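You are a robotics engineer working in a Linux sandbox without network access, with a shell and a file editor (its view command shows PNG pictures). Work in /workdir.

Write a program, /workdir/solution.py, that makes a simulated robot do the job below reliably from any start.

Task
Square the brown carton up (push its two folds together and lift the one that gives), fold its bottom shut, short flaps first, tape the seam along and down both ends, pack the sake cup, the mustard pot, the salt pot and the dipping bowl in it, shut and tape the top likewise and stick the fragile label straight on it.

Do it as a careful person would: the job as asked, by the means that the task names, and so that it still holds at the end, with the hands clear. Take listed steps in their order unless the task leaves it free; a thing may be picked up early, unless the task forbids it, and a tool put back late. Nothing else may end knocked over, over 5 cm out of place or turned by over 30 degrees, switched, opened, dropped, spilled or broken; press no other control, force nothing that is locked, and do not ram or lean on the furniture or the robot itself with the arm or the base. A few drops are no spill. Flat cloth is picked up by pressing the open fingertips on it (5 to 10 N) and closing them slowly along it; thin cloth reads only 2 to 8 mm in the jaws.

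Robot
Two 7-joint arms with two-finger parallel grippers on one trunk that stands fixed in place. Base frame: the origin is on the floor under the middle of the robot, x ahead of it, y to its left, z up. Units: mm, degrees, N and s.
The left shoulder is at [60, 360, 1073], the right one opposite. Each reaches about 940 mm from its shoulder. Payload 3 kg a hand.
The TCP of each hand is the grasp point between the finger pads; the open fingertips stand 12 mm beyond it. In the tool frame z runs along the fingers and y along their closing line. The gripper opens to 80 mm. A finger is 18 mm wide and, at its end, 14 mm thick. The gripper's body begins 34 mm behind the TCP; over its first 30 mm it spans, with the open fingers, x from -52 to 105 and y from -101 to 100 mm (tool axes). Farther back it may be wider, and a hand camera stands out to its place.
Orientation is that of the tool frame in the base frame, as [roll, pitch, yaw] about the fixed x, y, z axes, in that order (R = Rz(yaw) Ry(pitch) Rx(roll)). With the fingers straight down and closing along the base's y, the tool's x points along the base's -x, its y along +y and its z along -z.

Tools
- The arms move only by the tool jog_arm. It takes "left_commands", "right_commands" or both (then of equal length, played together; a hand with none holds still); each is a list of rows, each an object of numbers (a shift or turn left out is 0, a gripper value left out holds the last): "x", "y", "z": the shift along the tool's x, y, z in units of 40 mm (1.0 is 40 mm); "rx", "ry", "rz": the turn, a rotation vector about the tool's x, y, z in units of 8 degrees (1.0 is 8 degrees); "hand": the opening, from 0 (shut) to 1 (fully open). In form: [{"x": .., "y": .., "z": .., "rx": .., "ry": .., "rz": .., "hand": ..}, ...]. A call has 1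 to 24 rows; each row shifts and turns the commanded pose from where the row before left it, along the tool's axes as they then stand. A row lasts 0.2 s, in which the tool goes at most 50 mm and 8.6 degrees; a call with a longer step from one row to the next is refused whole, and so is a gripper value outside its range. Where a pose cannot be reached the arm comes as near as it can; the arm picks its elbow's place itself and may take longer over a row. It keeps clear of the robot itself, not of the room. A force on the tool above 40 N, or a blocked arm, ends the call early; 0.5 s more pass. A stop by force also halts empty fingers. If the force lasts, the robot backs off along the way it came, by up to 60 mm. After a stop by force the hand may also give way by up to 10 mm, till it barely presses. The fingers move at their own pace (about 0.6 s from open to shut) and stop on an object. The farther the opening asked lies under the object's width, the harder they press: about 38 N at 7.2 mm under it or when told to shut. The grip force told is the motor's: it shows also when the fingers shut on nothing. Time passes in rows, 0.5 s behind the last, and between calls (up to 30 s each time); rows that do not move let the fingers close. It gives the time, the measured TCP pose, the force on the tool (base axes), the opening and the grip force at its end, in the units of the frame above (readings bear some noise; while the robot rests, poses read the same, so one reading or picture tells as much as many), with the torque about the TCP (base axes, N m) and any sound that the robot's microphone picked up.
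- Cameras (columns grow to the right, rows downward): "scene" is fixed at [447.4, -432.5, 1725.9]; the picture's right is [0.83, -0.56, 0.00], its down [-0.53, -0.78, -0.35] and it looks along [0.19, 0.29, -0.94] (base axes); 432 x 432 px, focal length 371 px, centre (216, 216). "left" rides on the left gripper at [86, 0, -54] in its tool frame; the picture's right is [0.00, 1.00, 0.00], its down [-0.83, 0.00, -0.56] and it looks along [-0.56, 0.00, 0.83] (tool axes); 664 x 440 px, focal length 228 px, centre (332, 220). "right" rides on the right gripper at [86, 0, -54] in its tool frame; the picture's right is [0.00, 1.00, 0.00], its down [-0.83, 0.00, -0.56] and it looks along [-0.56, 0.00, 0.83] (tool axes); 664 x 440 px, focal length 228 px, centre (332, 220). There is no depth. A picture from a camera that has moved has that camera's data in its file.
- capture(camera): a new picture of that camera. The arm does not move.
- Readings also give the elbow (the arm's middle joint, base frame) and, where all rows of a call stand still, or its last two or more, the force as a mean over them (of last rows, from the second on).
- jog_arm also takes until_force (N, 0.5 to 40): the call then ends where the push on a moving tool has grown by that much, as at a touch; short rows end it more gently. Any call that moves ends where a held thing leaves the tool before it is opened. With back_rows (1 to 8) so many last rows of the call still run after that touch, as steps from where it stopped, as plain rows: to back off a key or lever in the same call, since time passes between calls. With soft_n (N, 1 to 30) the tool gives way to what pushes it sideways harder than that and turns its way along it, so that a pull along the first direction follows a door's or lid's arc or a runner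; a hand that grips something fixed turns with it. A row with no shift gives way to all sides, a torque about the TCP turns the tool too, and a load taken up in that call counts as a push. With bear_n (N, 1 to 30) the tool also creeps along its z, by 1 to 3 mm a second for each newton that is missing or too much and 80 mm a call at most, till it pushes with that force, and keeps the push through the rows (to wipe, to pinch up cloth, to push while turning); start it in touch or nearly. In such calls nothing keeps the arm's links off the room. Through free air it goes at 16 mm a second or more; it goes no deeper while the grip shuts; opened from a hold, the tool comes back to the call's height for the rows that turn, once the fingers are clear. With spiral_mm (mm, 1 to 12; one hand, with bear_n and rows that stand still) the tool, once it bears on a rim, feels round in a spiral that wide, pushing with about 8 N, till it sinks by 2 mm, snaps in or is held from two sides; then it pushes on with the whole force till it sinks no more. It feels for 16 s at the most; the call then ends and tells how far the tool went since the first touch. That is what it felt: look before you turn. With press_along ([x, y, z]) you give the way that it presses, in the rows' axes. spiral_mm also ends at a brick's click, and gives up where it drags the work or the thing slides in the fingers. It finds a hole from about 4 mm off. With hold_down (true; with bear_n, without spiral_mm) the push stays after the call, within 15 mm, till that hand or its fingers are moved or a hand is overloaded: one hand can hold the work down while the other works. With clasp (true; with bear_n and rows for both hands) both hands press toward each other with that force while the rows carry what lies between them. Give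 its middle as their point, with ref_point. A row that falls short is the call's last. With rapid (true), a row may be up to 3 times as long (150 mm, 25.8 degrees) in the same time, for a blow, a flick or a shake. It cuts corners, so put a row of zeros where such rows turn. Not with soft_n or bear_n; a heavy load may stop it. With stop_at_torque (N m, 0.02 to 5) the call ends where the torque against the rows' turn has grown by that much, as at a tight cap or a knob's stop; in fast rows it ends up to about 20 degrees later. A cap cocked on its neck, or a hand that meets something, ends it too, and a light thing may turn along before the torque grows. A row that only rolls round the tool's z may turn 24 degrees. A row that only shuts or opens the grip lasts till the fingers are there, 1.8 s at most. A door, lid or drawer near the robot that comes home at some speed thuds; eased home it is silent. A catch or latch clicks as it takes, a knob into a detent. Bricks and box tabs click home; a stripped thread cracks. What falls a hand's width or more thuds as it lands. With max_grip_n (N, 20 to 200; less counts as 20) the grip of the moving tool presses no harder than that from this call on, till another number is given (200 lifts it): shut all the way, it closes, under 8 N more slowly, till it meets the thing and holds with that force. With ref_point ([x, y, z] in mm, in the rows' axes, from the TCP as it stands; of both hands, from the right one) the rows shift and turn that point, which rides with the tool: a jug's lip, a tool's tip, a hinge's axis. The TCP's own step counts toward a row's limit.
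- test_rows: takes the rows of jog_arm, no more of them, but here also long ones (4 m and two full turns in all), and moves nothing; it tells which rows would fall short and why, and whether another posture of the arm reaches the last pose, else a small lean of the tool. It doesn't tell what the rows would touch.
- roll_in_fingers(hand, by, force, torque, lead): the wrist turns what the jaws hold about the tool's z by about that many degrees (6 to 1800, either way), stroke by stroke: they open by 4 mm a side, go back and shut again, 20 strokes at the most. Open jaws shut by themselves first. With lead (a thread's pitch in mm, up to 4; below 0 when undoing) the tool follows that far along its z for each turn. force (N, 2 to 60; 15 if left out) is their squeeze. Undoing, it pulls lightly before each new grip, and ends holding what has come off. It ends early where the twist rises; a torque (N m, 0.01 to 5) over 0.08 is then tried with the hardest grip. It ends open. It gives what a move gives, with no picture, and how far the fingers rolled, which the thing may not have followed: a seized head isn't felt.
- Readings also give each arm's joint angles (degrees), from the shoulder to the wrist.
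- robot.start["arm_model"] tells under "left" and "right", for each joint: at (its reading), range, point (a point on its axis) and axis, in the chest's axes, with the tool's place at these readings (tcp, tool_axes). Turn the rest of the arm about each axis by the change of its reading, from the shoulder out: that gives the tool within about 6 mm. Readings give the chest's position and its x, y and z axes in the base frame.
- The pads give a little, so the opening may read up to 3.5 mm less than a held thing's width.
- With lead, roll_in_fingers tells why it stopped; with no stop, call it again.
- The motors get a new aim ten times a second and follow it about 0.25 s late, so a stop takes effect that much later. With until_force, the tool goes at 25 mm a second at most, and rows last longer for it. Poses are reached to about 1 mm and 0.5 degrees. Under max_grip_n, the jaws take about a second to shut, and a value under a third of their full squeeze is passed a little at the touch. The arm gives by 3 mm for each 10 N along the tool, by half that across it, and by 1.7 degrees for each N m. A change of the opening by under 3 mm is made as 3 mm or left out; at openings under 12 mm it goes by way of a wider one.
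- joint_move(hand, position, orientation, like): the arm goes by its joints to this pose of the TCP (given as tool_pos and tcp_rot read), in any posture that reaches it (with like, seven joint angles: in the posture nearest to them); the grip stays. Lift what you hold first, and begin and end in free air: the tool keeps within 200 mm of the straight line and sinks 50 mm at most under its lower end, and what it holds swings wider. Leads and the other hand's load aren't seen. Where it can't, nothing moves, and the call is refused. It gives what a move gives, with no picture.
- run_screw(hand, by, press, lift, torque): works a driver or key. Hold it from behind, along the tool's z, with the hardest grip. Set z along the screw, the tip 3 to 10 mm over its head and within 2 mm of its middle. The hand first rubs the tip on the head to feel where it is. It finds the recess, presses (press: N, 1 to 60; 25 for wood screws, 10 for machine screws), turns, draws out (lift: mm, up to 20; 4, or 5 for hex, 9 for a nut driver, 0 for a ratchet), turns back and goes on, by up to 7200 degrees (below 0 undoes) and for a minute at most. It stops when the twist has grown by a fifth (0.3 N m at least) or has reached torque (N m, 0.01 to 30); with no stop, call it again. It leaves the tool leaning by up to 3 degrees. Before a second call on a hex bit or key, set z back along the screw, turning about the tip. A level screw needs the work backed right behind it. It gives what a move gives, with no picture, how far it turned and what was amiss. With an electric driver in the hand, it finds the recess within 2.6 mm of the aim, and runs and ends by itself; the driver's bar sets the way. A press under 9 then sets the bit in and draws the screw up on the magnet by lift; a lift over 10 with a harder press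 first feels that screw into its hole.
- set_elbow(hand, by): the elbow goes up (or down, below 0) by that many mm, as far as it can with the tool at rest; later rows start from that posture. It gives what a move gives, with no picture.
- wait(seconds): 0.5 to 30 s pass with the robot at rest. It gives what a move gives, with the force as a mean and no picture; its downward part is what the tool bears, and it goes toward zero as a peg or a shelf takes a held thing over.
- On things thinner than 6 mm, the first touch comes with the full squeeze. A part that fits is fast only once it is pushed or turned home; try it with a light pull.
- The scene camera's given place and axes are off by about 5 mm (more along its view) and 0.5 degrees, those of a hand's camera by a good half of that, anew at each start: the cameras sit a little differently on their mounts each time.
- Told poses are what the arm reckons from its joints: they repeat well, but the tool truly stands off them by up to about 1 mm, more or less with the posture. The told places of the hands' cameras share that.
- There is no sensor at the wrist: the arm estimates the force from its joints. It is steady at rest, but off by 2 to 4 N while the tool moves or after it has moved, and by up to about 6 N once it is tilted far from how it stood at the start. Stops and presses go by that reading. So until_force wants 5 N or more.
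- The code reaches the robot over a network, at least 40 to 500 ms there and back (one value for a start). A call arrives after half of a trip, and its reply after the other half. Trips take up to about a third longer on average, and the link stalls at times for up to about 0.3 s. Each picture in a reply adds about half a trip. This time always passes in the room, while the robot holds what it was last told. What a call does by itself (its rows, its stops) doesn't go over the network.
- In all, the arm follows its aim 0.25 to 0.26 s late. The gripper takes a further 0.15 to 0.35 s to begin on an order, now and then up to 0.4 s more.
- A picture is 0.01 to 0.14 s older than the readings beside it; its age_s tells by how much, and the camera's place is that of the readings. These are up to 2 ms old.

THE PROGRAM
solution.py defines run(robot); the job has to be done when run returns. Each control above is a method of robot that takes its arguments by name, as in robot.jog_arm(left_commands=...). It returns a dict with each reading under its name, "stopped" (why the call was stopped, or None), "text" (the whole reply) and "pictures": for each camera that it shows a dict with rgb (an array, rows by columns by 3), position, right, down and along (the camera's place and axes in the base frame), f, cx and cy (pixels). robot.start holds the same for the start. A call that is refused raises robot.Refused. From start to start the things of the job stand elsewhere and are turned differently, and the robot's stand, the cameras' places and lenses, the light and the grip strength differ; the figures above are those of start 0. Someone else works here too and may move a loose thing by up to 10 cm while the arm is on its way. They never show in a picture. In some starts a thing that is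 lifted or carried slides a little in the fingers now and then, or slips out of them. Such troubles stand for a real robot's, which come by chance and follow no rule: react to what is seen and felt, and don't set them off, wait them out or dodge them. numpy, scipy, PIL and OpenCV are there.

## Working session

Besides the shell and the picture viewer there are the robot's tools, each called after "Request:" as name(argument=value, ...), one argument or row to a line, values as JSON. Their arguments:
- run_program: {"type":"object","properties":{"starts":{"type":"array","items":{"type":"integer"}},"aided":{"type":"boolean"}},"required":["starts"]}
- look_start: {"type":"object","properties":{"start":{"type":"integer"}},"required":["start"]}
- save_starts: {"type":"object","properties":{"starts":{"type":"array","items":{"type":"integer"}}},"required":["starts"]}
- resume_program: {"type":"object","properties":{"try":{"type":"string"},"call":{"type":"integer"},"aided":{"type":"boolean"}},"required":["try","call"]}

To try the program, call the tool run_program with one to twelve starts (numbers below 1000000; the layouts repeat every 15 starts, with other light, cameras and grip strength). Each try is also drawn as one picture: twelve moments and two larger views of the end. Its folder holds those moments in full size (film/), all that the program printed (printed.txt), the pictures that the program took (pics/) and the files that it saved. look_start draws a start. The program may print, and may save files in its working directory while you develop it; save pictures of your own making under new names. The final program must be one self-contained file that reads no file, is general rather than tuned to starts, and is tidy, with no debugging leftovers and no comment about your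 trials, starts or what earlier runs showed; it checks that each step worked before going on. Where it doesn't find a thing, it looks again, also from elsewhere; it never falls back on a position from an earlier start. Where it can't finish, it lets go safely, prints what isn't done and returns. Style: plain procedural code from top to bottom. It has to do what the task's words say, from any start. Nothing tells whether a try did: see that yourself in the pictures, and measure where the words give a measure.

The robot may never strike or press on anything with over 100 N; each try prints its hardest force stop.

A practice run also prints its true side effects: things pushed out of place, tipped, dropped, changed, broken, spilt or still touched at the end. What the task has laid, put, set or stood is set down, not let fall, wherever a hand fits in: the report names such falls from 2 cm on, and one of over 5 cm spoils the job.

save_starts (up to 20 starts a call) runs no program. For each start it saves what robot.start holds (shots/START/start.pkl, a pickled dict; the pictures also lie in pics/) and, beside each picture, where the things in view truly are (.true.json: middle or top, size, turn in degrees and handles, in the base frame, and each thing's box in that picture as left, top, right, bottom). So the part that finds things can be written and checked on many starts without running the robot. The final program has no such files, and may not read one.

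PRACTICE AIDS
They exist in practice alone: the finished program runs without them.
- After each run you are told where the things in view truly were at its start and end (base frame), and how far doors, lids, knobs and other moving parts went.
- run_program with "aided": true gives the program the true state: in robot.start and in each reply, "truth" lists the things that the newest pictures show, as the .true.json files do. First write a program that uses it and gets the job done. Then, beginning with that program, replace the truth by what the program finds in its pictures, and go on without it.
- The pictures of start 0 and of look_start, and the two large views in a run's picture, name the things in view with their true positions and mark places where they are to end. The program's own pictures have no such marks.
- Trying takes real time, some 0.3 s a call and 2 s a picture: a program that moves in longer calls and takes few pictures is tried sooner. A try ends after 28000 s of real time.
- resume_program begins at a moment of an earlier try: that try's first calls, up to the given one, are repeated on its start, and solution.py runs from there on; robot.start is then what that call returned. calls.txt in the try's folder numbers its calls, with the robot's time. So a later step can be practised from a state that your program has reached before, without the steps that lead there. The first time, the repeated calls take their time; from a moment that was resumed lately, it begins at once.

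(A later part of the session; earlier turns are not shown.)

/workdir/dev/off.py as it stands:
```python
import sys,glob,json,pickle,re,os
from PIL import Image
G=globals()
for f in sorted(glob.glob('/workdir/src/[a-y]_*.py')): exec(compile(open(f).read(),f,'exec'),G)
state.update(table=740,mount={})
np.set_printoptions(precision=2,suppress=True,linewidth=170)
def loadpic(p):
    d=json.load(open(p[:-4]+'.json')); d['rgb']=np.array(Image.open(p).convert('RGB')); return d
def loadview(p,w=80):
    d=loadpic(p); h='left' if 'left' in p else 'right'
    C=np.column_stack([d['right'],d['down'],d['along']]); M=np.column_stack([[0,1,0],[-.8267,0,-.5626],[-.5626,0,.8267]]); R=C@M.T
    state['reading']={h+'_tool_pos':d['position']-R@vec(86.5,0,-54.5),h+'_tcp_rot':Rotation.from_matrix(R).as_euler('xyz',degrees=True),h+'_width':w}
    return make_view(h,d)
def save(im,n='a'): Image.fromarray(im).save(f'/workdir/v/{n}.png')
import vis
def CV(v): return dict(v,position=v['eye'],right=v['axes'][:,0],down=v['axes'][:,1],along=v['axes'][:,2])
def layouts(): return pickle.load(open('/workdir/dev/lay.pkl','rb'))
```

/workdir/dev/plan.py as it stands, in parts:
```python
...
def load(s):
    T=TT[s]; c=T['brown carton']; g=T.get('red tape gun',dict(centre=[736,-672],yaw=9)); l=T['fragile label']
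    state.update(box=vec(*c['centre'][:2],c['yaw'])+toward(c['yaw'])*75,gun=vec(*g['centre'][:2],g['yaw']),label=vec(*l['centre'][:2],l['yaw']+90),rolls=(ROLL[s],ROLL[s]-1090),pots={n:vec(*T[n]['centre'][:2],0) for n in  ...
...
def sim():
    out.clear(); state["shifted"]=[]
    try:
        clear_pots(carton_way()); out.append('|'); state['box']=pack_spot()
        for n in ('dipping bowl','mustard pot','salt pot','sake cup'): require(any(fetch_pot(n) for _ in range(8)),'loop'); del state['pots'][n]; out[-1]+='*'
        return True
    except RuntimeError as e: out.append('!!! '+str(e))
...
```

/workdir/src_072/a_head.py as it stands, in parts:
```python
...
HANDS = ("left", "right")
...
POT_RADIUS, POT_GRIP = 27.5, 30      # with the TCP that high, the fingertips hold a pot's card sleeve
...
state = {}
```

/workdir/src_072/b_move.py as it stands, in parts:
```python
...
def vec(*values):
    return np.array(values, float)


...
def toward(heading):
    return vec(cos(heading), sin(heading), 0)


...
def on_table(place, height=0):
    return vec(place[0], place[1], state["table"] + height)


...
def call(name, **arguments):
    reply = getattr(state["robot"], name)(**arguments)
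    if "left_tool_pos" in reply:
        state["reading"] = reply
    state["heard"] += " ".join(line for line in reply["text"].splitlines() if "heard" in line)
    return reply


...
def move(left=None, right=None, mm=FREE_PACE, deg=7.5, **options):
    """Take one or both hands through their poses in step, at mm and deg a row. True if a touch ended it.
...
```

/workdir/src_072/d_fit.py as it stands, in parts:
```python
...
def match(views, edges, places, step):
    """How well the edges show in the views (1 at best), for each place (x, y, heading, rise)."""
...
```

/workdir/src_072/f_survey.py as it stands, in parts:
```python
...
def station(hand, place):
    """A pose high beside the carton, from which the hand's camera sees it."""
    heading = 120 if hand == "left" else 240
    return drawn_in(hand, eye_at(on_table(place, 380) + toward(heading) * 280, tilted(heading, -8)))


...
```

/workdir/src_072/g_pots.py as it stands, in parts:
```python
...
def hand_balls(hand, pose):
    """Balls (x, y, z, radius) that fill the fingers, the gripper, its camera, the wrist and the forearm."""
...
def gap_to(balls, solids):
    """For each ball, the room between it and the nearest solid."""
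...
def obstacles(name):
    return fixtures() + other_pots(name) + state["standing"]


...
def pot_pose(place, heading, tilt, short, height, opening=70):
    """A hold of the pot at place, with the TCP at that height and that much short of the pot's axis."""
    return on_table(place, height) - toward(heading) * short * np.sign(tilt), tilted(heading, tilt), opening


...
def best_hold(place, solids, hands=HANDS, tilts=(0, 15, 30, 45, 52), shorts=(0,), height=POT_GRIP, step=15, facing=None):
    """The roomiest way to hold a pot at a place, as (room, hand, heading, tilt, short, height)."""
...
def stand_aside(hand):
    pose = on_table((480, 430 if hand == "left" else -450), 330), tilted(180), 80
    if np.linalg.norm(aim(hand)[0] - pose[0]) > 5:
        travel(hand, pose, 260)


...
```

```bash
cd /workdir; cat > dev/pq.py <<'EOF'
import pickle,glob,sys,numpy as np
np.set_printoptions(precision=0,suppress=True,linewidth=200)
name,k=sys.argv[1],int(sys.argv[2]); off=int(sys.argv[3]) if len(sys.argv)>3 else 0
for f in sorted(glob.glob('/workdir/runs/06[5-7]_*/dev.pkl')+glob.glob('/workdir/runs/07[3-9]_*/dev.pkl')):
    q=pickle.load(open(f,'rb'))['q']
    idx=[i for i,r in enumerate(q) if r[1]==name]
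    try: r=q[idx[k]+off]
    except IndexError: continue
    print(f.split('/')[3].replace('_start',':'),r[0],r[1][:10],np.array(r[2]).round().astype(int),np.array(r[3]).round().astype(int))
EOF
python3 dev/pq.py fold_long_flaps_over_pots 1 2; python3 - <<'EOF'
import pickle
s=pickle.load(open('/workdir/shots/0/start.pkl','rb'))
print(s['arm_model']['left']['range'],s['arm_model']['right']['range'])
EOF
cat dev/kin.py | head -40
```

```text
065:15 322 fold_long_ [ 34  69   7  42  -7  70 -70] [-40  34  51 124  28  20 -94]
065:21 319 fold_long_ [ 37  69   1  42  -1  70 -72] [-42  35  53 124  24  19 -91]
065:25 321 fold_long_ [ 30  68  18  44 -18  69 -67] [ -24   27   34  122   48   26 -107]
065:27 309 fold_long_ [ 37  70   2  39  -2  71 -72] [ -28   28   39  122   44   24 -104]
065:29 330 fold_long_ [ 38  70   0  40   1  70 -72] [ -25   28   36  121   46   26 -106]
065:8 303 fold_long_ [ 38  69  -2  41   2  70 -75] [ -26   27   37  123   47   24 -105]
066:21 331 fold_long_ [ 37  67   1  44  -1  68 -72] [-42  35  53 124  26  19 -92]
066:22 326 fold_long_ [ 33  70  10  40 -10  71 -70] [ -29   29   40  122   44   24 -104]
066:24 309 fold_long_ [ 33  69  11  42 -11  69 -69] [ -19   26   29  122   52   27 -110]
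066:26 374 fold_long_ [ 34  70   7  39  -7  71 -72] [-47  39  57 125  12  17 -81]
066:28 292 fold_long_ [ 35  67   5  46  -5  68 -70] [-49  40  58 126   8  18 -80]
067:16 301 fold_long_ [ 34  70   9  41  -9  70 -71] [ -33   29   43  123   41   22 -102]
067:19 312 fold_long_ [ 45  70 -18  42  18  70 -78] [-44  36  54 124  21  18 -89]
067:2 302 fold_long_ [ 31  68  14  44 -14  69 -68] [-52  45  61 125  -4  17 -70]
067:3 329 fold_long_ [ 40  69  -5  42   6  70 -75] [-47  38  57 126  13  17 -82]
073:102 397 fold_long_ [-124  -76  131   42   49   76  -86] [  -2   22   12  122   62   32 -114]
073:104 322 fold_long_ [ 38  68  -2  44   2  69 -73] [ -17   25   27  121   53   28 -110]
[[-164.0, 164.0], [-99.0, 99.0], [-164.0, 164.0], [6.0, 174.0], [-164.0, 164.0], [-33.0, 179.0], [-209.0, 119.0]] [[-164.0, 164.0], [-99.0, 99.0], [-164.0, 164.0], [6.0, 174.0], [-164.0, 164.0], [-33.0, 179.0], [-209.0, 119.0]]
import numpy as np, pickle
from lib0 import *
AM=pickle.load(open('/workdir/shots/0/start.pkl','rb'))['arm_model']
CH=A(0,0,1073.2)
def rod(k,a):
    K=np.array([[0,-k[2],k[1]],[k[2],0,-k[0]],[-k[1],k[0],0]]); return np.eye(3)+np.sin(a)*K+(1-np.cos(a))*K@K
M={h:dict(at=np.array(m['at']),pt=np.array(m['point'])+CH,ax=np.array([unit(a) for a in m['axis']]),tcp=np.array(m['tcp'])+CH,R=np.array(m['tool_axes']).T,lim=np.array(m['range'])) for h,m in AM.items()}
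def fk(h,q):
    m=M[h]; R=np.eye(3); t=np.zeros(3); P=[];K=[]
    for i in range(7):
        P.append(R@m['pt'][i]+t); K.append(R@m['ax'][i])
        Q=rod(m['ax'][i],np.radians(q[i]-m['at'][i])); t=t+R@(m['pt'][i]-Q@m['pt'][i]); R=R@Q
    return R@m['tcp']+t,R@m['R'],np.array(P),np.array(K)
HOME=A(10,10,0,110,0,60,0)
def ik(h,p,R,q=None,it=60,pull=0.0):
    q=HOME.copy() if q is None else np.array(q,float); lim=M[h]['lim']
    for i in range(it):
        pp,RR,P,K=fk(h,q)
        e=np.r_[(p-pp)/300,Rot.from_matrix(R@RR.T).as_rotvec()]
        if np.linalg.norm(e)<1e-3: break
        J=np.vstack([np.cross(K,pp-P).T/300,K.T]); W=np.ones(7)
        for _ in range(2):
            Jw=J*W; dq=np.degrees(Jw.T@np.linalg.solve(Jw@Jw.T+1e-3*np.eye(6),e))
            bad=((q<=lim[:,0]+1e-6)&(dq<0))|((q>=lim[:,1]-1e-6)&(dq>0))
            if not bad.any(): break
            W[bad]=0
        dq*=min(1,20/max(abs(dq).max(),1e-9)); q=np.clip(q+dq,lim[:,0],lim[:,1])
    return q,np.linalg.norm(e)*300
def margin(h,q):
    l=M[h]['lim'].copy(); l[3,0]=27
    return min((q-l[:,0]).min(),(l[:,1]-q).min())
def track(h,poses,q=None):
    q=HOME.copy() if q is None else q; out=[]
    cur=fk(h,q)[:2]
    for b in poses:
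        worst=0;mg=99
        for p,R,_ in interp(cur,b,nsteps(cur,b,40,8)):
            q,e=ik(h,p,R,q); worst=max(worst,e); mg=min(mg,margin(h,q))
        out.append((q,worst,mg)); cur=b
    return out
```

```bash
cd /workdir; cat > dev/pq2.py <<'EOF'
import pickle,glob,sys,numpy as np
pat=sys.argv[1:] or ['06[5-7]','07[3-9]']
lim=np.array([[-164,164],[-99,99],[-164,164],[6,174],[-164,164],[-33,179],[-209,119]])
for f in sorted(sum([glob.glob(f'/workdir/runs/{p}_*/dev.pkl') for p in pat],[])):
    q=pickle.load(open(f,'rb'))['q']; s=''
    for h in (0,1):
        Q=np.array([r[2+h] for r in q])
        for j in (0,2,4):
            big=abs(Q[:,j])>(100 if j<4 else 125)
            if big.any():
                i=np.argmax(big); s+=f" {'LR'[h]}q{j+1}:{big.sum()}x@{q[i][0]}{q[i][1][:9]}({Q[abs(Q[:,j]).argmax(),j]:.0f})"
        m=np.minimum(Q-lim[:,0],lim[:,1]-Q)
        for j in (1,5,6):
            if m[:,j].min()<6: i=m[:,j].argmin(); s+=f" !{'LR'[h]}q{j+1}={Q[i,j]:.0f}@{q[i][1][:9]}"
    print(f.split('/')[3].replace('_start',':'),s)
EOF
python3 dev/pq2.py; python3 - <<'EOF'
import pickle,numpy as np
q=pickle.load(open('/workdir/runs/073_start102/dev.pkl','rb'))['q']
last=None;n=0
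for r in q:
    a=np.round(r[2]).astype(int)
    if last is None or abs(a-last)[[0,2]].max()>35: print(r[0],r[1],a); last=a
EOF
```

```text
065:15  Rq1:2x@401label_on_(-112) Rq3:3x@366end_strip(115) Rq5:14x@143end_strip(130)
065:21  !Lq7=116@pick_pot Rq3:1x@362end_strip(102) Rq5:11x@142end_strip(132)
065:24 
065:25  Rq5:12x@142end_strip(132)
065:26 
065:27  Lq1:3x@393lay_label(112) !Lq6=-30@peel_labe !Lq7=114@pick_pot Rq1:13x@376taped(-139) Rq3:14x@360end_strip(131) Rq5:12x@130end_strip(132)
065:28 
065:29  Rq5:11x@143end_strip(129)
065:8  Rq1:16x@356locate_bo(-140) Rq3:17x@348end_strip(133) Rq5:9x@125end_strip(130)
066:16 
066:19 
066:21  !Lq7=116@pick_pot Rq1:15x@384locate_bo(-140) Rq3:17x@364end_strip(132) Rq5:24x@142end_strip(162)
066:22  Rq1:15x@381locate_bo(-138) Rq3:17x@360end_strip(131) Rq5:23x@157end_strip(156)
066:24  Rq5:27x@119end_strip(159)
066:26  Rq1:17x@368locate_bo(-139) Rq3:18x@368locate_bo(132) Rq5:24x@159end_strip(160)
066:28  Rq1:17x@286locate_bo(-140) Rq3:19x@286locate_bo(132) Rq5:22x@106end_strip(157)
067:16  Rq1:16x@361locate_bo(-140) Rq3:18x@339end_strip(132) Rq5:28x@137end_strip(158)
067:19  Lq1:1x@59square_up(111) !Lq6=-27@peel_labe Rq1:12x@378taped(-139) Rq3:14x@349end_strip(131) Rq5:23x@125end_strip(156)
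067:2  Rq1:39x@296locate_bo(-155) Rq3:52x@296locate_bo(138) Rq5:38x@117end_strip(163)
067:26 
067:3  Rq1:6x@323locate_bo(-118) Rq3:17x@323locate_bo(139) Rq5:27x@125end_strip(164)
067:5  Rq5:11x@125end_strip(160)
073:102  Lq1:98x@129square_up(-134) Lq3:127x@129square_up(142) Lq5:7x@251turn_over(131) !Lq7=115@hover Rq1:25x@251turn_over(156) Rq3:28x@248turn_over(-136) Rq5:13x@218end_strip(154)
073:103  Rq5:14x@118end_strip(158)
073:104  Rq5:25x@148end_strip(155)
1 survey [10 25  6 88  0 79 16]
104 stand_aside [-26 -18  23 139   9  55 -35]
117 look_from [ 12  52  36  49 -24 110   9]
121 look_from [ -25   36   58   96  -48   54 -104]
124 stand_aside [-61 -31  55 138  29  60 -51]
129 square_up [-128  -60  141   83   43   53  -82]
138 square_up [-89 -44 129 109  65  27 -35]
153 stand_aside [-67 -35  52 139  29  67 -34]
162 locate_box [-85 -28 110 102  35  64 -45]
173 stand_aside [-66 -34  51 140  28  66 -33]
180 locate_box [-87 -28 112 102  33  64 -45]
183 fold_long_flaps [-130  -55  137   64   73   83 -108]
239 locate_box [-80 -41  98 100  48  72 -52]
248 turn_over [-134  -62  140   80  110  101 -130]
260 locate_box [-74 -52  87 104  59  79 -58]
280 splay_flaps [-112  -64  118   66   69   76  -83]
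286 stand_aside [-85 -53  62 137  46  79 -47]
330 hover [-107  -80  111  109   29   50  -92]
340 stand_aside [-65 -44  61 143  44  58 -66]
354 locate_box [-82 -42 101  97  48  73 -50]
357 stand_aside [-78 -44  59 138  39  72 -41]
371 locate_box [-86 -41 104  94  47  72 -50]
384 stand_aside [-76 -43  58 139  38  72 -40]
391 locate_box [-81 -38 101 101  45  70 -51]
394 fold_long_flaps_over_pots [-122  -72  130   44   48   78  -86]
```

```bash
cd /workdir; cat > dev/jm.py <<'EOF'
def jm(hand, like):
    r=state["reading"]; t=r["time_s"]
    try:
        out=call("joint_move", hand=hand, position=r[hand+"_tool_pos"], orientation=r[hand+"_tcp_rot"], like=like)
        print(hand, np.round(r[hand+"_joint angles"]), '->', np.round(out[hand+"_joint angles"]), round(out["time_s"]-t,1), np.round(vec(*out[hand+"_tool_pos"])-r[hand+"_tool_pos"],1), out["stopped"], [l[:200] for l in out['text'].split('\n') if not l.startswith(('time_s','left_','right_','chest'))])
    except state["robot"].Refused as e: print(hand,'refused',str(e)[:200])
def jmt():
    state["table"]=740; state["box"]=vec(672,-180,-20)
    for h in HANDS: stand_aside(h)
    jm("left",[-76,-43,58,139,38,72,-40]); jm("left",[0,20,0,110,0,60,0])
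    move(*[station(hand, state["box"]) for hand in HANDS])
    jm("left",[0,20,0,110,0,60,0]); jm("right",[0,20,0,110,0,60,0])
    jm("left",[-81,-38,101,101,45,70,-51]); jm("left",[0,20,0,110,0,60,0])
    jm("right",[-140,-20,132,110,30,60,-50]); jm("right",[0,20,0,110,0,60,0])
    jm("right",[-60,60,100,110,120,60,-50]); jm("right",[0,20,0,110,0,60,0])
EOF
sed -i 's/changed //' dev/watch; dev/build add=jm.py only=jmt; python3 dev/pq.py locate_box 0 | head -8;  python3 dev/pq.py locate_box -1 | tail -12
```

```text
built 1680
065:15 84 locate_box [ 54  13 -21 103   9  58 -30] [ -1  -7   1 127   8  56 -64]
065:21 92 locate_box [ 61  14 -28 103  12  58 -32] [-15  -8  15 127  10  57 -66]
065:24 67 locate_box [ 59  13 -26 104  11  58 -31] [ -1  -7   1 127   9  57 -64]
065:25 80 locate_box [ 54  13 -20 103   9  58 -30] [ -1  -7   1 127   8  56 -64]
065:26 77 locate_box [ 56  13 -22 104  10  57 -30] [  2  -7  -2 127   8  56 -64]
065:27 75 locate_box [ 54  13 -20 103   9  58 -30] [ -7  -8   7 127   9  56 -65]
065:28 51 locate_box [ 57  13 -24 103  11  58 -31] [  0  -7   0 127   8  57 -64]
065:29 86 locate_box [ 55  13 -21 104  10  58 -30] [  0  -8   0 128   8  56 -64]
066:24 365 locate_box [  5  14  33 102  -5  58 -22] [-17  -6  17 126  10  57 -66]
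066:26 446 locate_box [ 19  13  17 102  -1  58 -24] [-100   22  106  124  -18   59  -45]
066:28 361 locate_box [ 24  12  12 103   1  58 -25] [-106   21  111  126  -15   58  -47]
067:16 361 locate_box [ 22  13  14 102   0  58 -24] [-107   18  112  125  -12   58  -50]
067:19 370 locate_box [ 51  13 -17 102   8  59 -29] [-70 -16  66 125  25  61 -76]
067:2 421 locate_box [ 16  13  20 102  -1  58 -23] [-63 -12  60 125  21  60 -73]
067:26 89 locate_box [ 60  13 -27 104  11  57 -31] [ -6  -7   6 127  10  57 -65]
067:3 386 locate_box [ 37  12  -2 102   5  58 -27] [-65 -13  62 124  22  61 -74]
067:5 224 locate_box [ 26  19  14  95  -2  59 -20] [ 26  -7 -30 125   5  57 -67]
073:102 391 locate_box [-81 -38 101 101  45  70 -51] [-24  -8  23 126  12  58 -67]
073:103 140 locate_box [ 63  14 -30 103  12  58 -32] [  9  -7  -8 126   7  56 -64]
073:104 381 locate_box [ 14  13  23 103  -2  58 -23] [  8  -6  -8 125   7  58 -64]
```

Request:
run_program(
  starts=[0],
  aided=true,
)

```text
start 0: the program ran to its end; ended at 44 s after 13 calls; force stops 0; side effects: none; picture: runs/074_start0/film.png
truly, at the start (base frame, mm): brown carton middle [759.0, -274.0, 742.0], turned -83.0 degrees; sake cup middle [710.0, 59.0, 760.0], turned 129.0 degrees; brown carton inside top [715.0, -280.0, 818.0], turned -83.0 degrees; mustard pot middle [655.0, 155.0, 761.0], turned -132.0 degrees; salt pot middle [787.0, -99.0, 759.0], turned -110.0 degrees; dipping bowl middle [639.0, -90.0, 757.0], turned -165.0 degrees; fragile label middle [831.0, 96.0, 815.0], turned -88.0 degrees; brown carton left bottom flap middle [671.0, -255.0, 748.0], turned to 0.0 degrees (shut 90.0, open 0.0); brown carton front bottom flap middle [671.0, -285.0, 742.0], turned to 0.0 degrees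 (shut 90.0, open 0.0); brown carton back bottom flap middle [689.0, -434.0, 751.0], turned to 0.0 degrees (shut 90.0, open 0.0); brown carton left wall middle [755.0, -244.0, 748.0], turned to 2.0 degrees (shut 90.0, open 0.0); label feeder middle [857.0, 97.0, 777.0], turned -88.0 degrees; brown carton back wall middle [777.0, -423.0, 751.0], turned to 178.0 degrees (shut 90.0, open 0.0); brown carton left top flap middle [839.0, -234.0, 748.0], turned to 0.0 degrees (shut 90.0, open 0.0)
truly, at the end (base frame, mm): brown carton middle [759.0, -274.0, 742.0], turned -83.0 degrees; sake cup middle [710.0, 59.0, 760.0], turned 129.0 degrees; brown carton inside top [715.0, -280.0, 818.0], turned -83.0 degrees; mustard pot middle [655.0, 155.0, 761.0], turned -132.0 degrees; salt pot middle [787.0, -99.0, 759.0], turned -110.0 degrees; dipping bowl middle [639.0, -90.0, 757.0], turned -165.0 degrees; fragile label middle [831.0, 96.0, 815.0], turned -88.0 degrees; brown carton front bottom flap middle [671.0, -285.0, 742.0], turned to 0.0 degrees (shut 90.0, open 0.0); brown carton left bottom flap middle [671.0, -255.0, 748.0], turned to 0.0 degrees (shut 90.0, open 0.0); brown carton back bottom flap middle [689.0, -434.0, 751.0], turned to 0.0 degrees (shut 90.0, open 0.0); brown carton left wall middle [755.0, -244.0, 748.0], turned to 2.0 degrees (shut 90.0, open 0.0); brown carton back wall middle [777.0, -423.0, 751.0], turned to 178.0 degrees (shut 90.0, open 0.0); label feeder middle [857.0, 97.0, 777.0], turned -88.0 degrees; brown carton left top flap middle [839.0, -234.0, 748.0], turned to 0.0 degrees (shut 90.0, open 0.0); brown carton front top flap middle [847.0, -263.0, 742.0], turned to 0.0 degrees (shut 90.0, open 0.0); brown carton back top flap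 middle [866.0, -412.0, 751.0], turned to 0.0 degrees (shut 90.0, open 0.0)
truly, parts that move: brown carton left bottom flap turns from 90 (shut) to 0 (open) degrees: 0 at the start, 0 to 0 on the way, 0 at the end; brown carton front bottom flap turns from 90 (shut) to 0 (open) degrees: 0 at the start, 0 to 0 on the way, 0 at the end; brown carton back bottom flap turns from 90 (shut) to 0 (open) degrees: 0 at the start, 0 to 0 on the way, 0 at the end; brown carton left wall turns from 90 (shut) to 0 (open) degrees: 2 at the start, 2 to 2 on the way, 2 at the end; brown carton back wall turns from 90 (shut) to 0 (open) degrees: 178 at the start, 178 to 178 on the way, 178 at the end; brown carton left top flap turns from 90 (shut) to 0 (open) degrees: 0 at the start, 0 to 0 on the way, 0 at the end; brown carton front top flap turns from 90 (shut) to 0 (open) degrees: 0 at the start, 0 to 0 on the way, 0 at the end; brown carton back top flap turns from 90 (shut) to 0 (open) degrees: 0 at the start, 0 to 0 on the way, 0 at the end
left [  4. -22. -12. 141.  -5.  60.  -5.] -> [-73. -40.  56. 139.  35.  70. -38.] 3.1 [ 0.3 -0.5 -0.4] None []
left [-73. -40.  56. 139.  35.  70. -38.] -> [ -8. -21.  -2. 141.  -0.  59.  -9.] 2.8 [ 0.3 -0.4 -0.5] None []
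left [ 18.  13.  19. 104.  -1.  57. -23.] -> [ 18.  12.  19. 104.  -1.  57. -23.] 1.0 [0.  0.4 0.2] None []
right [  9.  -7.  -9. 127.   7.  57. -63.] -> [ 38.  -9. -36. 127.   2.  56. -59.] 1.7 [0.  0.2 0.4] None []
left [ 18.  12.  19. 104.  -1.  57. -23.] -> [-80. -37. 101. 101.  44.  69. -50.] 3.7 [ 0.3 -0.5  0.1] None []
left [-80. -37. 101. 101.  44.  69. -50.] -> [ 16.  13.  22. 104.  -2.  57. -22.] 3.7 [ 0.5 -0.1  0. ] None []
right [ 38.  -9. -36. 127.   2.  56. -59.] -> [-120.   14.  123.  127.   -6.   57.  -54.] 5.5 [-0.1  0.3 -0.1] None []
right [-120.   14.  123.  127.   -6.   57.  -54.] -> [ 38.  -9. -36. 127.   2.  57. -59.] 5.6 [0.3 0.1 0.2] None []
right [ 38.  -9. -36. 127.   2.  57. -59.] -> [-61. -14.  58. 126.  22.  60. -74.] 3.7 [-0.3 -0.3 -0.3] None []
right [-61. -14.  58. 126.  22.  60. -74.] -> [ 37.  -9. -36. 127.   2.  56. -59.] 3.7 [-0.2 -0.3  0.1] None []
OK to jmt 13
```

```bash
cd /workdir; awk '/== make_room/{p=1} /== square_up/{p=0} p' runs/073_start102/log.txt | grep -v " cap \|OFF\|look_from\|stand_aside\|find_pot ..\(dip\|salt\|sake\)" | sed 's/stopped in row.*row.s li/TOUCH/; s/ C\[[^ ]*//; s/ lw=2//' | cut -c1-130; python3 - <<'EOF'
import json,glob,numpy as np
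for f in sorted(glob.glob('/workdir/runs/072_start102/pics/*_left.json'))[5:22]:
    j=json.load(open(f)); print(f[-13:-10],np.round(j['position']),end='; ')
EOF
```

```text
== make_room 13
15 hover:3 R[0,-2,0]w80 
16 hover:3 R[0,-2,-1]w80 
18 grip_pot:3 R[0,-2,1]w70 
19 grip_pot:4 R[0,-1,1]w49 
20 grip_pot:6 R[0,-2,-2]w49  cup[717,129,821]
   pick_pot ['sake cup'] -> True
21 put_pot:1 R[0,0,0]w49  cup[716,174,820]
22 put_pot:2 R[0,-2,0]w49  cup[723,179,767]t1
23 put_pot:3 R[0,-1,3]w49  cup[725,180,760]t1
24 leave_pot:1 R[1,-1,1]w70  cup[725,180,760]
25 leave_pot:2 R[1,-1,-2]w70 
28 hover:3 L[0,1,0]w80  croc[1170,300,814]/-90
   find_pot ['mustard pot'] -> [747.5 402.5   0. ]
30 grip_pot:3 L[1,-1,0]w70 
31 grip_pot:4 L[2,-1,4]w38  must[748,406,761]
32 grip_pot:6 L[2,-2,1]w0 stopped in row 3 (left hand): the held thing left the tool; the commanded pose is now the measured one m
33 leave_pot:1 L[2,-2,1]w70 
34 leave_pot:2 L[0,-1,0]w70 
   find_pot ['mustard pot'] -> [745.  404.8   0. ]
42 hover:3 L[0,0,1]w80 
43 hover:3 L[0,0,1]w80 
   find_pot ['mustard pot'] -> [746.5 402.8   0. ]
45 grip_pot:3 L[0,1,0]w70 
46 grip_pot:4 L[0,1,1]w40 
47 grip_pot:6 L[1,0,1]w0 stopped in row 6 (left hand): the held thing left the tool; the commanded pose is now the measured one mu
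48 leave_pot:1 L[1,0,0]w70  must[746,398,761]
49 leave_pot:2 L[-1,0,1]w70 
   find_pot ['mustard pot'] -> [743.5 398.2   0. ]
57 hover:3 L[1,-2,1]w80 
58 hover:3 L[0,0,0]w80 
   find_pot ['mustard pot'] -> [745.8 396.2   0. ]
60 grip_pot:3 L[1,0,0]w70 
61 grip_pot:4 L[2,-1,2]w39  must[746,399,761]
62 grip_pot:6 L[0,-1,-1]w30 stopped in row 3 (left hand): the held thing left the tool; the commanded pose is now the measured one
63 leave_pot:1 L[0,-1,-1]w70 
64 leave_pot:2 L[0,-1,0]w70 
   find_pot ['mustard pot'] -> [744.5 406.    0. ]
73 hover:3 L[0,0,1]w80 
74 hover:3 L[0,0,1]w80 
   find_pot ['mustard pot'] -> [744.5 402.    0. ]
76 grip_pot:3 L[1,1,1]w70 
77 grip_pot:4 L[1,1,4]w39  must[745,406,761]
78 grip_pot:6 L[1,0,1]w0 stopped in row 3 (left hand): the held thing left the tool; the commanded pose is now the measured one mu
79 leave_pot:1 L[1,0,0]w70 
80 leave_pot:2 L[0,0,0]w70 
   find_pot ['mustard pot'] -> [742.5 407.5   0. ]
88 hover:3 L[0,0,1]w80 
89 hover:3 L[1,-1,1]w80 
   find_pot ['mustard pot'] -> [742.5 403.2   0. ]
91 grip_pot:3 L[1,0,2]w70 
92 grip_pot:4 L[1,0,1]w40  must[742,407,762]t1
93 grip_pot:6 L[1,0,-1]w40  must[742,400,821]t1
   pick_pot ['mustard pot'] -> True
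94 put_pot:1 L[0,1,1]w9 stopped in row 16 (left hand): the held thing left the tool; the commanded pose is now the measured one mu
95 leave_pot:1 L[0,1,1]w70  must[625,90,767]t53
96 leave_pot:2 L[0,0,0]w70 
   find_pot ['mustard pot'] -> None
   find_fallen_pot [] -> [624.  88.   0.]
   mouth_heading ['mustard pot'] -> -89.26543343959229
106 hover:3 R[2,0,1]w80 
107 grip_pot:3 R[1,0,2]w70 
108 grip_pot:4 R[1,0,2]w56 
109 grip_pot:6 R[1,1,-1]w56  must[622,80,826]t53
110 put_pot:1 R[-1,-2,0]w56  must[609,168,827]t34
111 put_pot:2 R[0,-3,-1]w56  must[624,167,776]t34
112 put_pot:3 R[0,-2,0]w56  must[628,166,768]t34
113 leave_pot:1 R[0,-3,0]w70  must[644,160,761]
114 leave_pot:2 R[1,-2,-2]w70 
   right_pot ['mustard pot'] -> None
   find_pot ['mustard pot'] -> [642.5 158.5   0. ]
   find_flat [] -> [ 746.9 -108.6  -82.2    0. ]
039 [766. 299. 868.]; 049 [ 599.   61. 1123.]; 051 [ 639.  356. 1124.]; 055 [ 779.   60. 1124.]; 059 [755. 298. 868.]; 068 [ 599.   61. 1124.]; 071 [ 639.  356. 1122.]; 075 [ 780.   61. 1123.]; 079 [736. 300. 869.]; 088 [ 600.   63. 1123.]; 090 [ 639.  357. 1124.]; 094 [ 779.   60. 1123.]; 098 [770. 299. 868.]; 108 [ 599.   62. 1123.]; 110 [ 639.  357. 1123.]; 114 [ 780.   60. 1123.]; 118 [760. 300. 868.]; 
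```

```bash
cd /workdir/dev; cat plan.py; time python3 plan.py 2>&1 | cut -c1-330
```

```text
from off import *
import time,types
TT=pickle.load(open('truth.pkl','rb')); ROLL=[289,289,386,438,488,387,337,240,288,337,288,288,488,438,288]
state['robot']=types.SimpleNamespace(start=pickle.load(open('/workdir/shots/0/start.pkl','rb')))
def load(s):
    T=TT[s]; c=T['brown carton']; g=T.get('red tape gun',dict(centre=[736,-672],yaw=9)); l=T['fragile label']
    state.update(box=vec(*c['centre'][:2],c['yaw'])+toward(c['yaw'])*75,gun=vec(*g['centre'][:2],g['yaw']),label=vec(*l['centre'][:2],l['yaw']+90),rolls=(ROLL[s],ROLL[s]-1090),pots={n:vec(*T[n]['centre'][:2],0) for n in POTS})
out=[]
def pick(name,hold): out.append(f"{name[:3]}({state['pots'][name][0]:.0f},{state['pots'][name][1]:.0f}){hold[1][0].upper()}{hold[2]}/{hold[3]}{'^' if hold[5]>30 else ''}{'s' if hold[4] else ''}:{hold[0]:.0f}"); return True
G.update(pick_pot=pick,travel=lambda *a,**k:0,move_one=lambda *a,**k:0,let_go=lambda *a:0,aim=lambda h:(Z,tilted(180),0),width=lambda h:50)
def sim():
    out.clear(); state["shifted"]=[]
    try:
        clear_pots(carton_way()); out.append('|'); state['box']=pack_spot()
        for n in ('dipping bowl','mustard pot','salt pot','sake cup'): require(any(fetch_pot(n) for _ in range(8)),'loop'); del state['pots'][n]; out[-1]+='*'
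        return True
    except RuntimeError as e: out.append('!!! '+str(e))
if __name__=='__main__':
    for s in range(15):
        load(s); t=time.time(); d=np.linalg.norm(within_reach(state['box'])-state['box']); sim(); print(s,f'drag{d:.0f}',*out,f'{time.time()-t:.0f}s')
0 drag101 dip(639,-90)R180/0:24 sal(787,-99)L-15/45:25 | dip(639,12)R360/30:24* mus(655,155)R120/30:13* sal(759,-12)R105/0:7 sal(640,144)R120/30:14* sak(710,59)R330/30:24* 2s
1 drag0 dip(888,-37)R375/45s:10 sal(687,32)R180/0:24 mus(776,181)L265/-6^:6 | dip(655,144)R120/30:7* mus(763,144)R390/30:6* sal(703,60)R315/30:21* sak(595,59)R180/30:25* 2s
2 drag0 dip(766,90)R360/30:25 sal(733,301)L75/45s:8 | dip(660,120)R360/30:21* mus(576,194)R135/30:25* sal(768,132)R390/30:14* sak(866,35)L0/52:21 sak(640,48)R150/30:25* 1s
3 drag0 | dip(762,151)R390/30:8* mus(667,344)L255/-22^:8 mus(640,24)R150/30:25* sal(657,258)R390/30:14* sak(661,130)R315/30:22* 1s
4 drag0 sal(793,163)L75/30:25 dip(798,399)L255/-14^s:-2 | dip(691,216)R390/30:9* mus(771,281)L0/30:13 mus(643,120)R315/30:25* sal(667,300)L180/0:24 sal(643,120)R315/30:25* sak(583,235)R345/30:25* 2s
5 drag0 sal(779,75)L180/0:24 sak(624,100)R165/0:23 | dip(614,308)L255/-22^s:-0 dip(746,60)R375/30:13* mus(709,166)R360/30:10* sal(614,204)R360/30:19* sak(650,108)R135/30:23* 2s
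6 drag26 sal(788,3)R360/15:24 mus(887,-34)R375/45s:10 dip(788,239)L275/-14^:2 | dip(640,180)R390/30:17* mus(784,60)R375/30:25* sal(664,72)R135/30:25* sak(798,165)L15/30s:19 sak(640,36)R150/30:25* 2s
7 drag52 sal(910,-175)R360/45:20 sak(678,-4)R180/0:24 dip(777,128)L270/2^:-0 mus(596,170)R265/-22^s:-0 | dip(668,120)R120/30:4* mus(764,-12)R345/30:5* sal(596,60)R270/30:25* sak(704,36)R300/30:25* 5s
8 drag57 sak(710,-36)R180/0:24 | dip(596,74)R135/30:22* mus(730,153)L240/0:13 mus(744,132)R390/30:16* sal(636,178)L105/45:25 sal(636,120)R390/30:21* sak(704,36)R300/30:25* 1s
9 drag35 sak(662,43)R180/0:24 | dip(790,51)R360/30:24* mus(629,248)L90/45:12 mus(737,36)R375/30:19* sal(759,186)L45/45:23 sal(736,36)R375/30:19* sak(641,84)R135/30:25* 1s
10 drag42 mus(783,21)L-15/15:18 sak(721,102)L180/0:22 sal(767,193)L255/-14^:2 | dip(639,199)L105/45:6 dip(723,0)R300/30:11* mus(639,72)R330/30:25* sal(723,168)L255/0:9 sal(640,36)R315/30:25* sak(747,84)R345/30:25* 5s
11 drag66 mus(824,-88)R360/15:12 | dip(711,185)L75/45:4 dip(640,168)R120/30:9* mus(760,96)R360/30:18* sal(781,-2)R330/30:21* sak(650,71)R135/30:25* 1s
12 drag0 sak(728,129)R360/30:25 mus(748,405)L280/-22^:5 | dip(656,264)R390/30:11* mus(640,156)R330/30:25* sal(661,399)L90/52:17 sal(640,84)R330/30:25* sak(724,180)R390/30:19* 2s
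13 drag0 | dip(649,121)R330/30:22* mus(718,243)L180/0:24 mus(637,36)R150/30:25* sal(894,91)L0/52:15 sal(637,36)R150/30:25* sak(625,235)R360/30:25* 1s
14 drag83 sak(676,-17)R180/0:23 mus(789,-9)R360/15:24 | dip(722,70)R345/30:13* mus(640,144)R120/30:16* sal(754,163)L45/52:16 sal(676,132)R390/30:17* sak(640,24)R165/30:24* 1s
real	0m30.843s
user	0m30.753s
sys	0m0.101s
```

```bash
cd /workdir; cat > dev/gs.py <<'EOF'
import glob,re,collections,sys
S=collections.defaultdict(lambda:[0,0,set()])
for f in sorted(glob.glob('/workdir/runs/0[4-9]*/log.txt')):
    L=[l for l in open(f).read().split('\n') if 'OFF' not in l and ' cap ' not in l]; name=None
    m=re.search(r'start(\d+)',f); lay=int(m[1])%15 if m else -1
    for i,l in enumerate(L):
        m=re.match(r"   find_pot \['(\w+)",l)
        if m: name=m[1]; k=i
        if name and i==k+2 and re.match(r'\d+ (grip_pot|pick_pot):',l) and i+1<len(L) and re.match(r'\d+ (grip_pot|pick_pot):',L[i+1]):
            w=int(re.search(r'w(\d+)',l)[1]); slip=any('left the tool' in x for x in L[i+1:i+5])
            s=S[name,w//3*3]; s[0]+=1; s[1]+=slip; s[2].add(lay)
for k in sorted(S): print(k,S[k][:2],sorted(S[k][2]) if len(S[k][2])<6 else '')
EOF
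python3 dev/gs.py; cd dev; sed -i "s/{'^' if hold\[5\]>30 else ''}/{'^%d'%hold[5] if hold[5]>30 else ''}/" plan.py; python3 plan.py | grep -o "^[0-9]* \|[^ ]*^[^ ]*" | tr '\n' ' '; cat mover.py | head -30
```

```text
('dipping', 45) [9, 0] [4, 6, 7]
('dipping', 51) [31, 2] 
('dipping', 54) [31, 1] 
('dipping', 78) [1, 0] [4]
('mustard', 36) [3, 1] [1, 12]
('mustard', 39) [14, 4] [1, 3, 7, 12, 13]
('mustard', 42) [9, 0] [7, 12, 13]
('mustard', 51) [20, 0] 
('mustard', 54) [41, 3] 
('mustard', 78) [8, 0] [11, 13]
('sake', 48) [64, 1] 
('sake', 51) [3, 0] [1, 2, 12]
('salt', 39) [6, 6] [10]
('salt', 42) [9, 9] [10]
('salt', 51) [26, 0] 
('salt', 54) [57, 1] 
('salt', 78) [2, 0] [10]
0  1  mus(776,181)L265/-6^48:6 2  3  mus(667,344)L255/-22^48:8 4  dip(798,399)L255/-14^40s:-2 5  dip(614,308)L255/-22^40s:-0 6  dip(788,239)L275/-14^40:2 7  dip(777,128)L270/2^40:-0 mus(596,170)R265/-22^48s:-0 8  9  10  sal(767,193)L255/-14^36:2 11  12  mus(748,405)L280/-22^48:5 13  14  from plan import *
import multiprocessing as mp
cur={}
def mv(hand,pose,**k):
    if k.get('until_force')==15: state['pots'][cur['n']]=state['pots'][cur['n']]+pose[0]-Z; out.append(f"HOOK{hand[0]}{cur['n'][:3]}>({state['pots'][cur['n']][0]:.0f},{state['pots'][cur['n']][1]:.0f})")
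_h=G['hook_pot']
def hk(n,*a): cur['n']=n; return _h(n,*a)
G.update(move_one=mv,hook_pot=hk,search_pots=lambda:0,stand_aside=lambda h:0)
def one(k):
    s=k%15; rng=np.random.default_rng(k); load(s)
    while True:
        n=list(POTS)[rng.integers(4)]; d=toward(rng.uniform(0,360))*rng.uniform(50,100); p=state['pots'][n]
        if k==4: n='dipping bowl'; p=state['pots'][n]; d=vec(53,-2,0); break
        if (p+d)[0]>570 and gap_to(vec(*[(*on_table(p+d*t,10),27) for t in (.25,.5,.75,1)]),fixtures()[1:]+other_pots(n)+[solid(state['box'],181,127)]).min()>2 and (p+d)[1]<ROLL[s]-80: break
    state['pots'][n]=p+d; ok=bool(sim()); return k,ok,f"{n[:3]}>({(p+d)[0]:.0f},{(p+d)[1]:.0f}) lab{state['label'].round()} roll{ROLL[s]}",list(out)
if __name__=='__main__':
    ks=list(map(int,sys.argv[1:])) or range(120)
    with mp.Pool() as P: R=P.map(one,ks,1)
    print(sum(r[1] for r in R),len(R),'hooks',sum(any('HOOK' in o for o in r[3]) for r in R))
    for k,ok,t,o in R:
        if not ok or any('HOOK' in x for x in o): print(k,ok,t,' '.join(o[:8])[:190],len(o),o[-1][:40] if not ok else '')
```

```bash
cd /workdir/dev; cat > /tmp/t.py <<'EOF'
from plan import *
_p=G['pick_pot']
def pk(name,hold):
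    if hold[5]>32:
        place,solids=state['pots'][name],obstacles(name); res=[]
        for far in (45,70,100):
          for way in range(0,360,15):
            shift=toward(way)*far
            balls = vec(*[(*on_table(place + shift * part, 20), POT_RADIUS - 2) for part in (0.25, 0.5, 0.75, 1)])
            if not ((place + shift)[0] > min(620,place[0]-5) and gap_to(balls, solids[1:] + (state["standing"] or state["keep out"][:1])).min() > 0): continue
            hr=min(gap_to(hand_balls(hold[1],pot_pose(place+shift*p,*hold[2:],opening=50 if p<1 else 70)),solids).min() for p in (.33,.66,1))
            if hr<min(hold[0],2)-1: continue
            a=best_hold(place+shift,solids,shorts=(0,8)); b=best_hold(place+shift,solids,tilts=(-30,-14,2),height=32)
            res.append((round(max(a[0],b[0])),round(a[0]),far,way,round(hr)))
        print(S,name,place[:2],'standing' if state['standing'] else '',sorted(res,reverse=True)[:4])
    return _p(name,hold)
G['pick_pot']=pk
for S in (1,3,4,5,6,7,10,12): load(S); sim()
EOF
PYTHONPATH=. python3 /tmp/t.py
```

```text
Traceback (most recent call last):
  File "/tmp/t.py", line 1, in <module>
    from plan import *
  File "/workdir/dev/plan.py", line 1, in <module>
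    from off import *
  File "/workdir/dev/off.py", line 4, in <module>
    for f in sorted(glob.glob('/workdir/src/[a-y]_*.py')): exec(compile(open(f).read(),f,'exec'),G)
                                                           ~~~~^^^^^^^^^^^^^^^^^^^^^^^^^^^^^^^^^^^^
  File "/workdir/src/a_head.py", line 9, in <module>
    import cv2
ModuleNotFoundError: No module named 'cv2'
```

```bash
cd /workdir/dev; cp /tmp/t.py t.py; python3 t.py; grep -n "handle_pixels" ../src/i_tape.py | wc -l
```

```text
1 mustard pot [776. 181.]  [(23, 23, 70, 255, 5), (21, 21, 70, 240, 5), (18, 18, 100, 270, 3), (15, 15, 70, 270, 5)]
3 mustard pot [667. 344.] standing [(16, 16, 100, 315, 1), (14, 11, 45, 300, 10), (13, 13, 45, 225, 11), (11, 11, 70, 315, 4)]
4 dipping bowl [798. 399.]  [(12, 4, 100, 195, 1), (4, 4, 70, 195, -1), (4, -1, 45, 195, -1), (3, 3, 100, 180, 1)]
5 dipping bowl [614. 308.] standing [(18, 18, 70, 315, 0), (14, 13, 45, 270, 1), (14, 12, 45, 285, 0), (11, 7, 45, 300, 0)]
6 dipping bowl [788. 239.]  [(21, 21, 100, 195, 6), (15, 15, 100, 180, 5), (14, 7, 70, 180, 5), (13, 5, 70, 195, 5)]
7 dipping bowl [777. 128.]  [(20, 18, 100, 195, 0), (11, 6, 70, 195, -1), (9, 3, 100, 180, 0), (8, 8, 70, 180, 0)]
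7 mustard pot [596. 170.]  []
10 salt pot [767. 193.]  [(14, 8, 100, 210, 7), (12, 11, 70, 225, 4), (12, 11, 45, 225, 4), (10, 7, 45, 210, 8)]
12 mustard pot [748. 405.]  [(24, 23, 100, 255, 1), (22, 22, 100, 225, 2), (21, 21, 100, 240, 5), (16, 16, 70, 270, 1)]
3
```

```bash
cd /workdir; for r in 073_start102 073_start104 067_start2 067_start16 066_start24; do echo $r; awk '/== pack_pots/{p=1} /== close_top/{p=0} p' runs/$r/log.txt | grep -v " cap \|OFF" | grep -A7 "pick_pot ..salt pot.. -> True" | tail -7 | grep "set_in\|pack" | sed 's/stopped in row.*row.s li/TOUCH/; s/ lw=..//; s/ bowl\[[^ ]*//; s/ must\[[^ ]*//' | cut -c1-130; done
```

```text
073_start102
348 set_in:8 R[-1,0,1]w54  C[603,-198,792]/85/90 bt=-43 ft=-44 lt=-29 salt[704,-204,952]
349 set_in:9 R[-1,-2,0]w54  C[603,-198,792]/85/90 bt=-43 ft=-44 lt=-29 salt[722,-206,808]
350 set_in:10 R[-1,-1,2]w54  C[612,-202,792]/88/90 bt=-43 ft=-76 lt=-29 salt[704,-204,763]
351 set_in:12 R[-1,-1,2]w65  C[613,-202,792]/88/90 bt=-43 ft=-76 lt=-29
352 set_in:13 R[1,-1,-1]w65  C[613,-202,792]/88/90 bt=-43 ft=-44 lt=-29
353 pack_pots:8 R[0,-1,-2]w65  C[613,-202,792]/88/90 bt=-43 ft=-44 lt=-29
073_start104
275 set_in:8 R[1,2,-1]w53  bt=-43 ft=-44 lt=-28 salt[703,-255,953]
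276 set_in:9 R[2,3,-3]w53  bt=-43 ft=-44 lt=-28 salt[720,-254,809]
277 set_in:10 R[2,3,-1]w53 the right forearm leant on something, up to 4 N bt=-43 ft=-77 lt=-28 salt[702,-253,765]
278 set_in:12 R[2,3,0]w64  bt=-43 ft=-77 lt=-28 salt[702,-253,763]
279 set_in:13 R[2,1,-2]w64  bt=-43 ft=-44 lt=-28
280 pack_pots:8 R[2,2,-1]w64  bt=-43 ft=-44 lt=-28
067_start2
242 set_in:7 R[-1,0,-1]w54  C[607,-242,792]/85/90 bt=-44 ft=-44 lt=-28 salt[686,-133,971]t34
243 set_in:7 R[-2,-1,1]w54  C[607,-242,792]/85/90 bt=-44 ft=-44 lt=-28 salt[707,-247,953]
244 set_in:8 R[-2,0,0]w54  C[607,-242,792]/85/90 bt=-44 ft=-44 lt=-28 salt[727,-249,808]
245 set_in:9 R[-3,0,0]w54  C[617,-252,792]/91/90 bt=-44 ft=-77 lt=-28 salt[709,-248,763]
246 set_in:11 R[-3,0,1]w65  C[618,-251,792]/91/90 bt=-44 ft=-76 lt=-27
247 set_in:12 R[-1,0,0]w65  C[618,-251,792]/91/90 bt=-44 ft=-44 lt=-27
248 pack_pots:8 R[-3,-1,0]w65  C[618,-251,792]/91/90 bt=-44 ft=-44 lt=-27
067_start16
254 set_in:7 R[2,1,1]w53  C[603,-252,792]/85/90 bt=-43 ft=-44 lt=-28 rt=-27 salt[706,-260,953]
255 set_in:8 R[1,0,1]w53  C[603,-252,792]/85/90 bt=-43 lt=-28 salt[724,-260,808]
256 set_in:9 R[0,0,2]w53 the right forearm leant on something, up to 4 N C[612,-255,792]/87/90 bt=-43 ft=-79 salt[707,-259,764]
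257 set_in:11 R[0,0,2]w64  C[612,-255,792]/87/90 bt=-43 ft=-79 salt[707,-259,763]
258 set_in:12 R[2,0,1]w64  C[612,-255,792]/87/90 bt=-43 ft=-44
259 pack_pots:8 R[1,0,1]w64  C[612,-255,792]/87/90 bt=-43 ft=-44 lt=-28 rt=-27
066_start24
262 set_in:7 R[0,-1,1]w53  bt=-44 ft=-44 lt=-28 rt=-27 salt[704,-257,953]
263 set_in:8 R[1,-1,2]w53  bt=-44 ft=-44 lt=-28 rt=-27 salt[723,-259,808]t1
264 set_in:9 R[0,1,2]w53  bt=-44 ft=-78 lt=-28 rt=-27 salt[706,-257,764]t1
265 set_in:11 R[0,1,2]w64  bt=-44 ft=-78 lt=-28 rt=-27 salt[706,-258,763]
266 set_in:12 R[-1,1,0]w64  bt=-44 ft=-45 lt=-28 rt=-27 salt[706,-257,763]
267 pack_pots:8 R[-2,1,2]w64  bt=-44 ft=-45 lt=-28 rt=-27
```

```bash
cd /workdir; sed -n '/^def find_pot/,/^def find_fallen/p' src/e_find.py; cat dev/off.py; cat dev/ib.py
```

```text
def find_pot(views, name, guess, spans):
    """A pot is a dark mouth in a rim of its own colour."""
    height, mouth, _ = POTS[name]
    edges, rim = outline(circle(0, 0, height, mouth), 99, DARK), vec(*circle(0, 0, height, mouth + 2.5))
    places = vec(*[(guess[0] + dx, guess[1] + dy, 0, 0) for dx in np.arange(-spans[0], spans[0] + 1, 4)
                   for dy in np.arange(-spans[1], spans[1] + 1, 4)])
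    scores = match(views, [edges[::2]] * len(views), places, 4)
    for _ in range(8):
        peak = places[scores.argmax()]
        scores[np.linalg.norm(places - peak, axis=1) < 25] = -1
        place, score = fit(views, edges, peak, (6, 6), 2)
        shade = np.vstack([sample(view, rim + on_table(place)) for view in views])
        shade = shade[shade[:, 3] > 0.99]
        if score > 0.55 and len(shade) and pot_of_colour(np.median(shade[:, 1:3], 0)) == name:
            return place[:3]
    return None


def find_fallen_pot(views, solids):
import sys,glob,json,pickle,re,os
from PIL import Image
G=globals()
for f in sorted(glob.glob('/workdir/src/[a-y]_*.py')): exec(compile(open(f).read(),f,'exec'),G)
state.update(table=740,mount={})
np.set_printoptions(precision=2,suppress=True,linewidth=170)
def loadpic(p):
    d=json.load(open(p[:-4]+'.json')); d['rgb']=np.array(Image.open(p).convert('RGB')); return d
def loadview(p,w=80):
    d=loadpic(p); h='left' if 'left' in p else 'right'
    C=np.column_stack([d['right'],d['down'],d['along']]); M=np.column_stack([[0,1,0],[-.8267,0,-.5626],[-.5626,0,.8267]]); R=C@M.T
    state['reading']={h+'_tool_pos':d['position']-R@vec(86.5,0,-54.5),h+'_tcp_rot':Rotation.from_matrix(R).as_euler('xyz',degrees=True),h+'_width':w}
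    return make_view(h,d)
def save(im,n='a'): Image.fromarray(im).save(f'/workdir/v/{n}.png')
import vis
def CV(v): return dict(v,position=v['eye'],right=v['axes'][:,0],down=v['axes'][:,1],along=v['axes'][:,2])
def layouts(): return pickle.load(open('/workdir/dev/lay.pkl','rb'))
from ob import *
ims=[]
for d in sorted(glob.glob('/workdir/runs/06[567]*')):
    if not os.path.exists(d+'/at_close_top.pkl'): continue
    setup(d.split('/')[-1]+'/','close_top') if 0 else state.update(pickle.load(open(d+'/at_close_top.pkl','rb')))
    eye=on_box(0,0,290)
    ps=[p for p in sorted(glob.glob(d+'/pics/*_right.json')) if np.linalg.norm(json.load(open(p))['position']-eye)<70]
    if not ps: continue
    v=loadview(ps[-1][:-5]+'.png'); out=[]
    for n in POTS:
        p=find_pot([v],n,state['box'],(60,88)); out.append(None if p is None else np.round((turn(Z,-state['box'][2])@(p-state['box']))[:2]).astype(int).tolist())
    print(d.split('/')[-1],out); ims.append(v['rgb'][110:330,200:460])
b=loadview('/workdir/runs/062_start10/pics/239_left.png'); c=project(b,vec(722,194,760)).astype(int)
save(np.hstack(ims[:4]+[cv2.resize(b['rgb'][c[1]-55:c[1]+55,c[0]-55:c[0]+55],(220,220))]))
```

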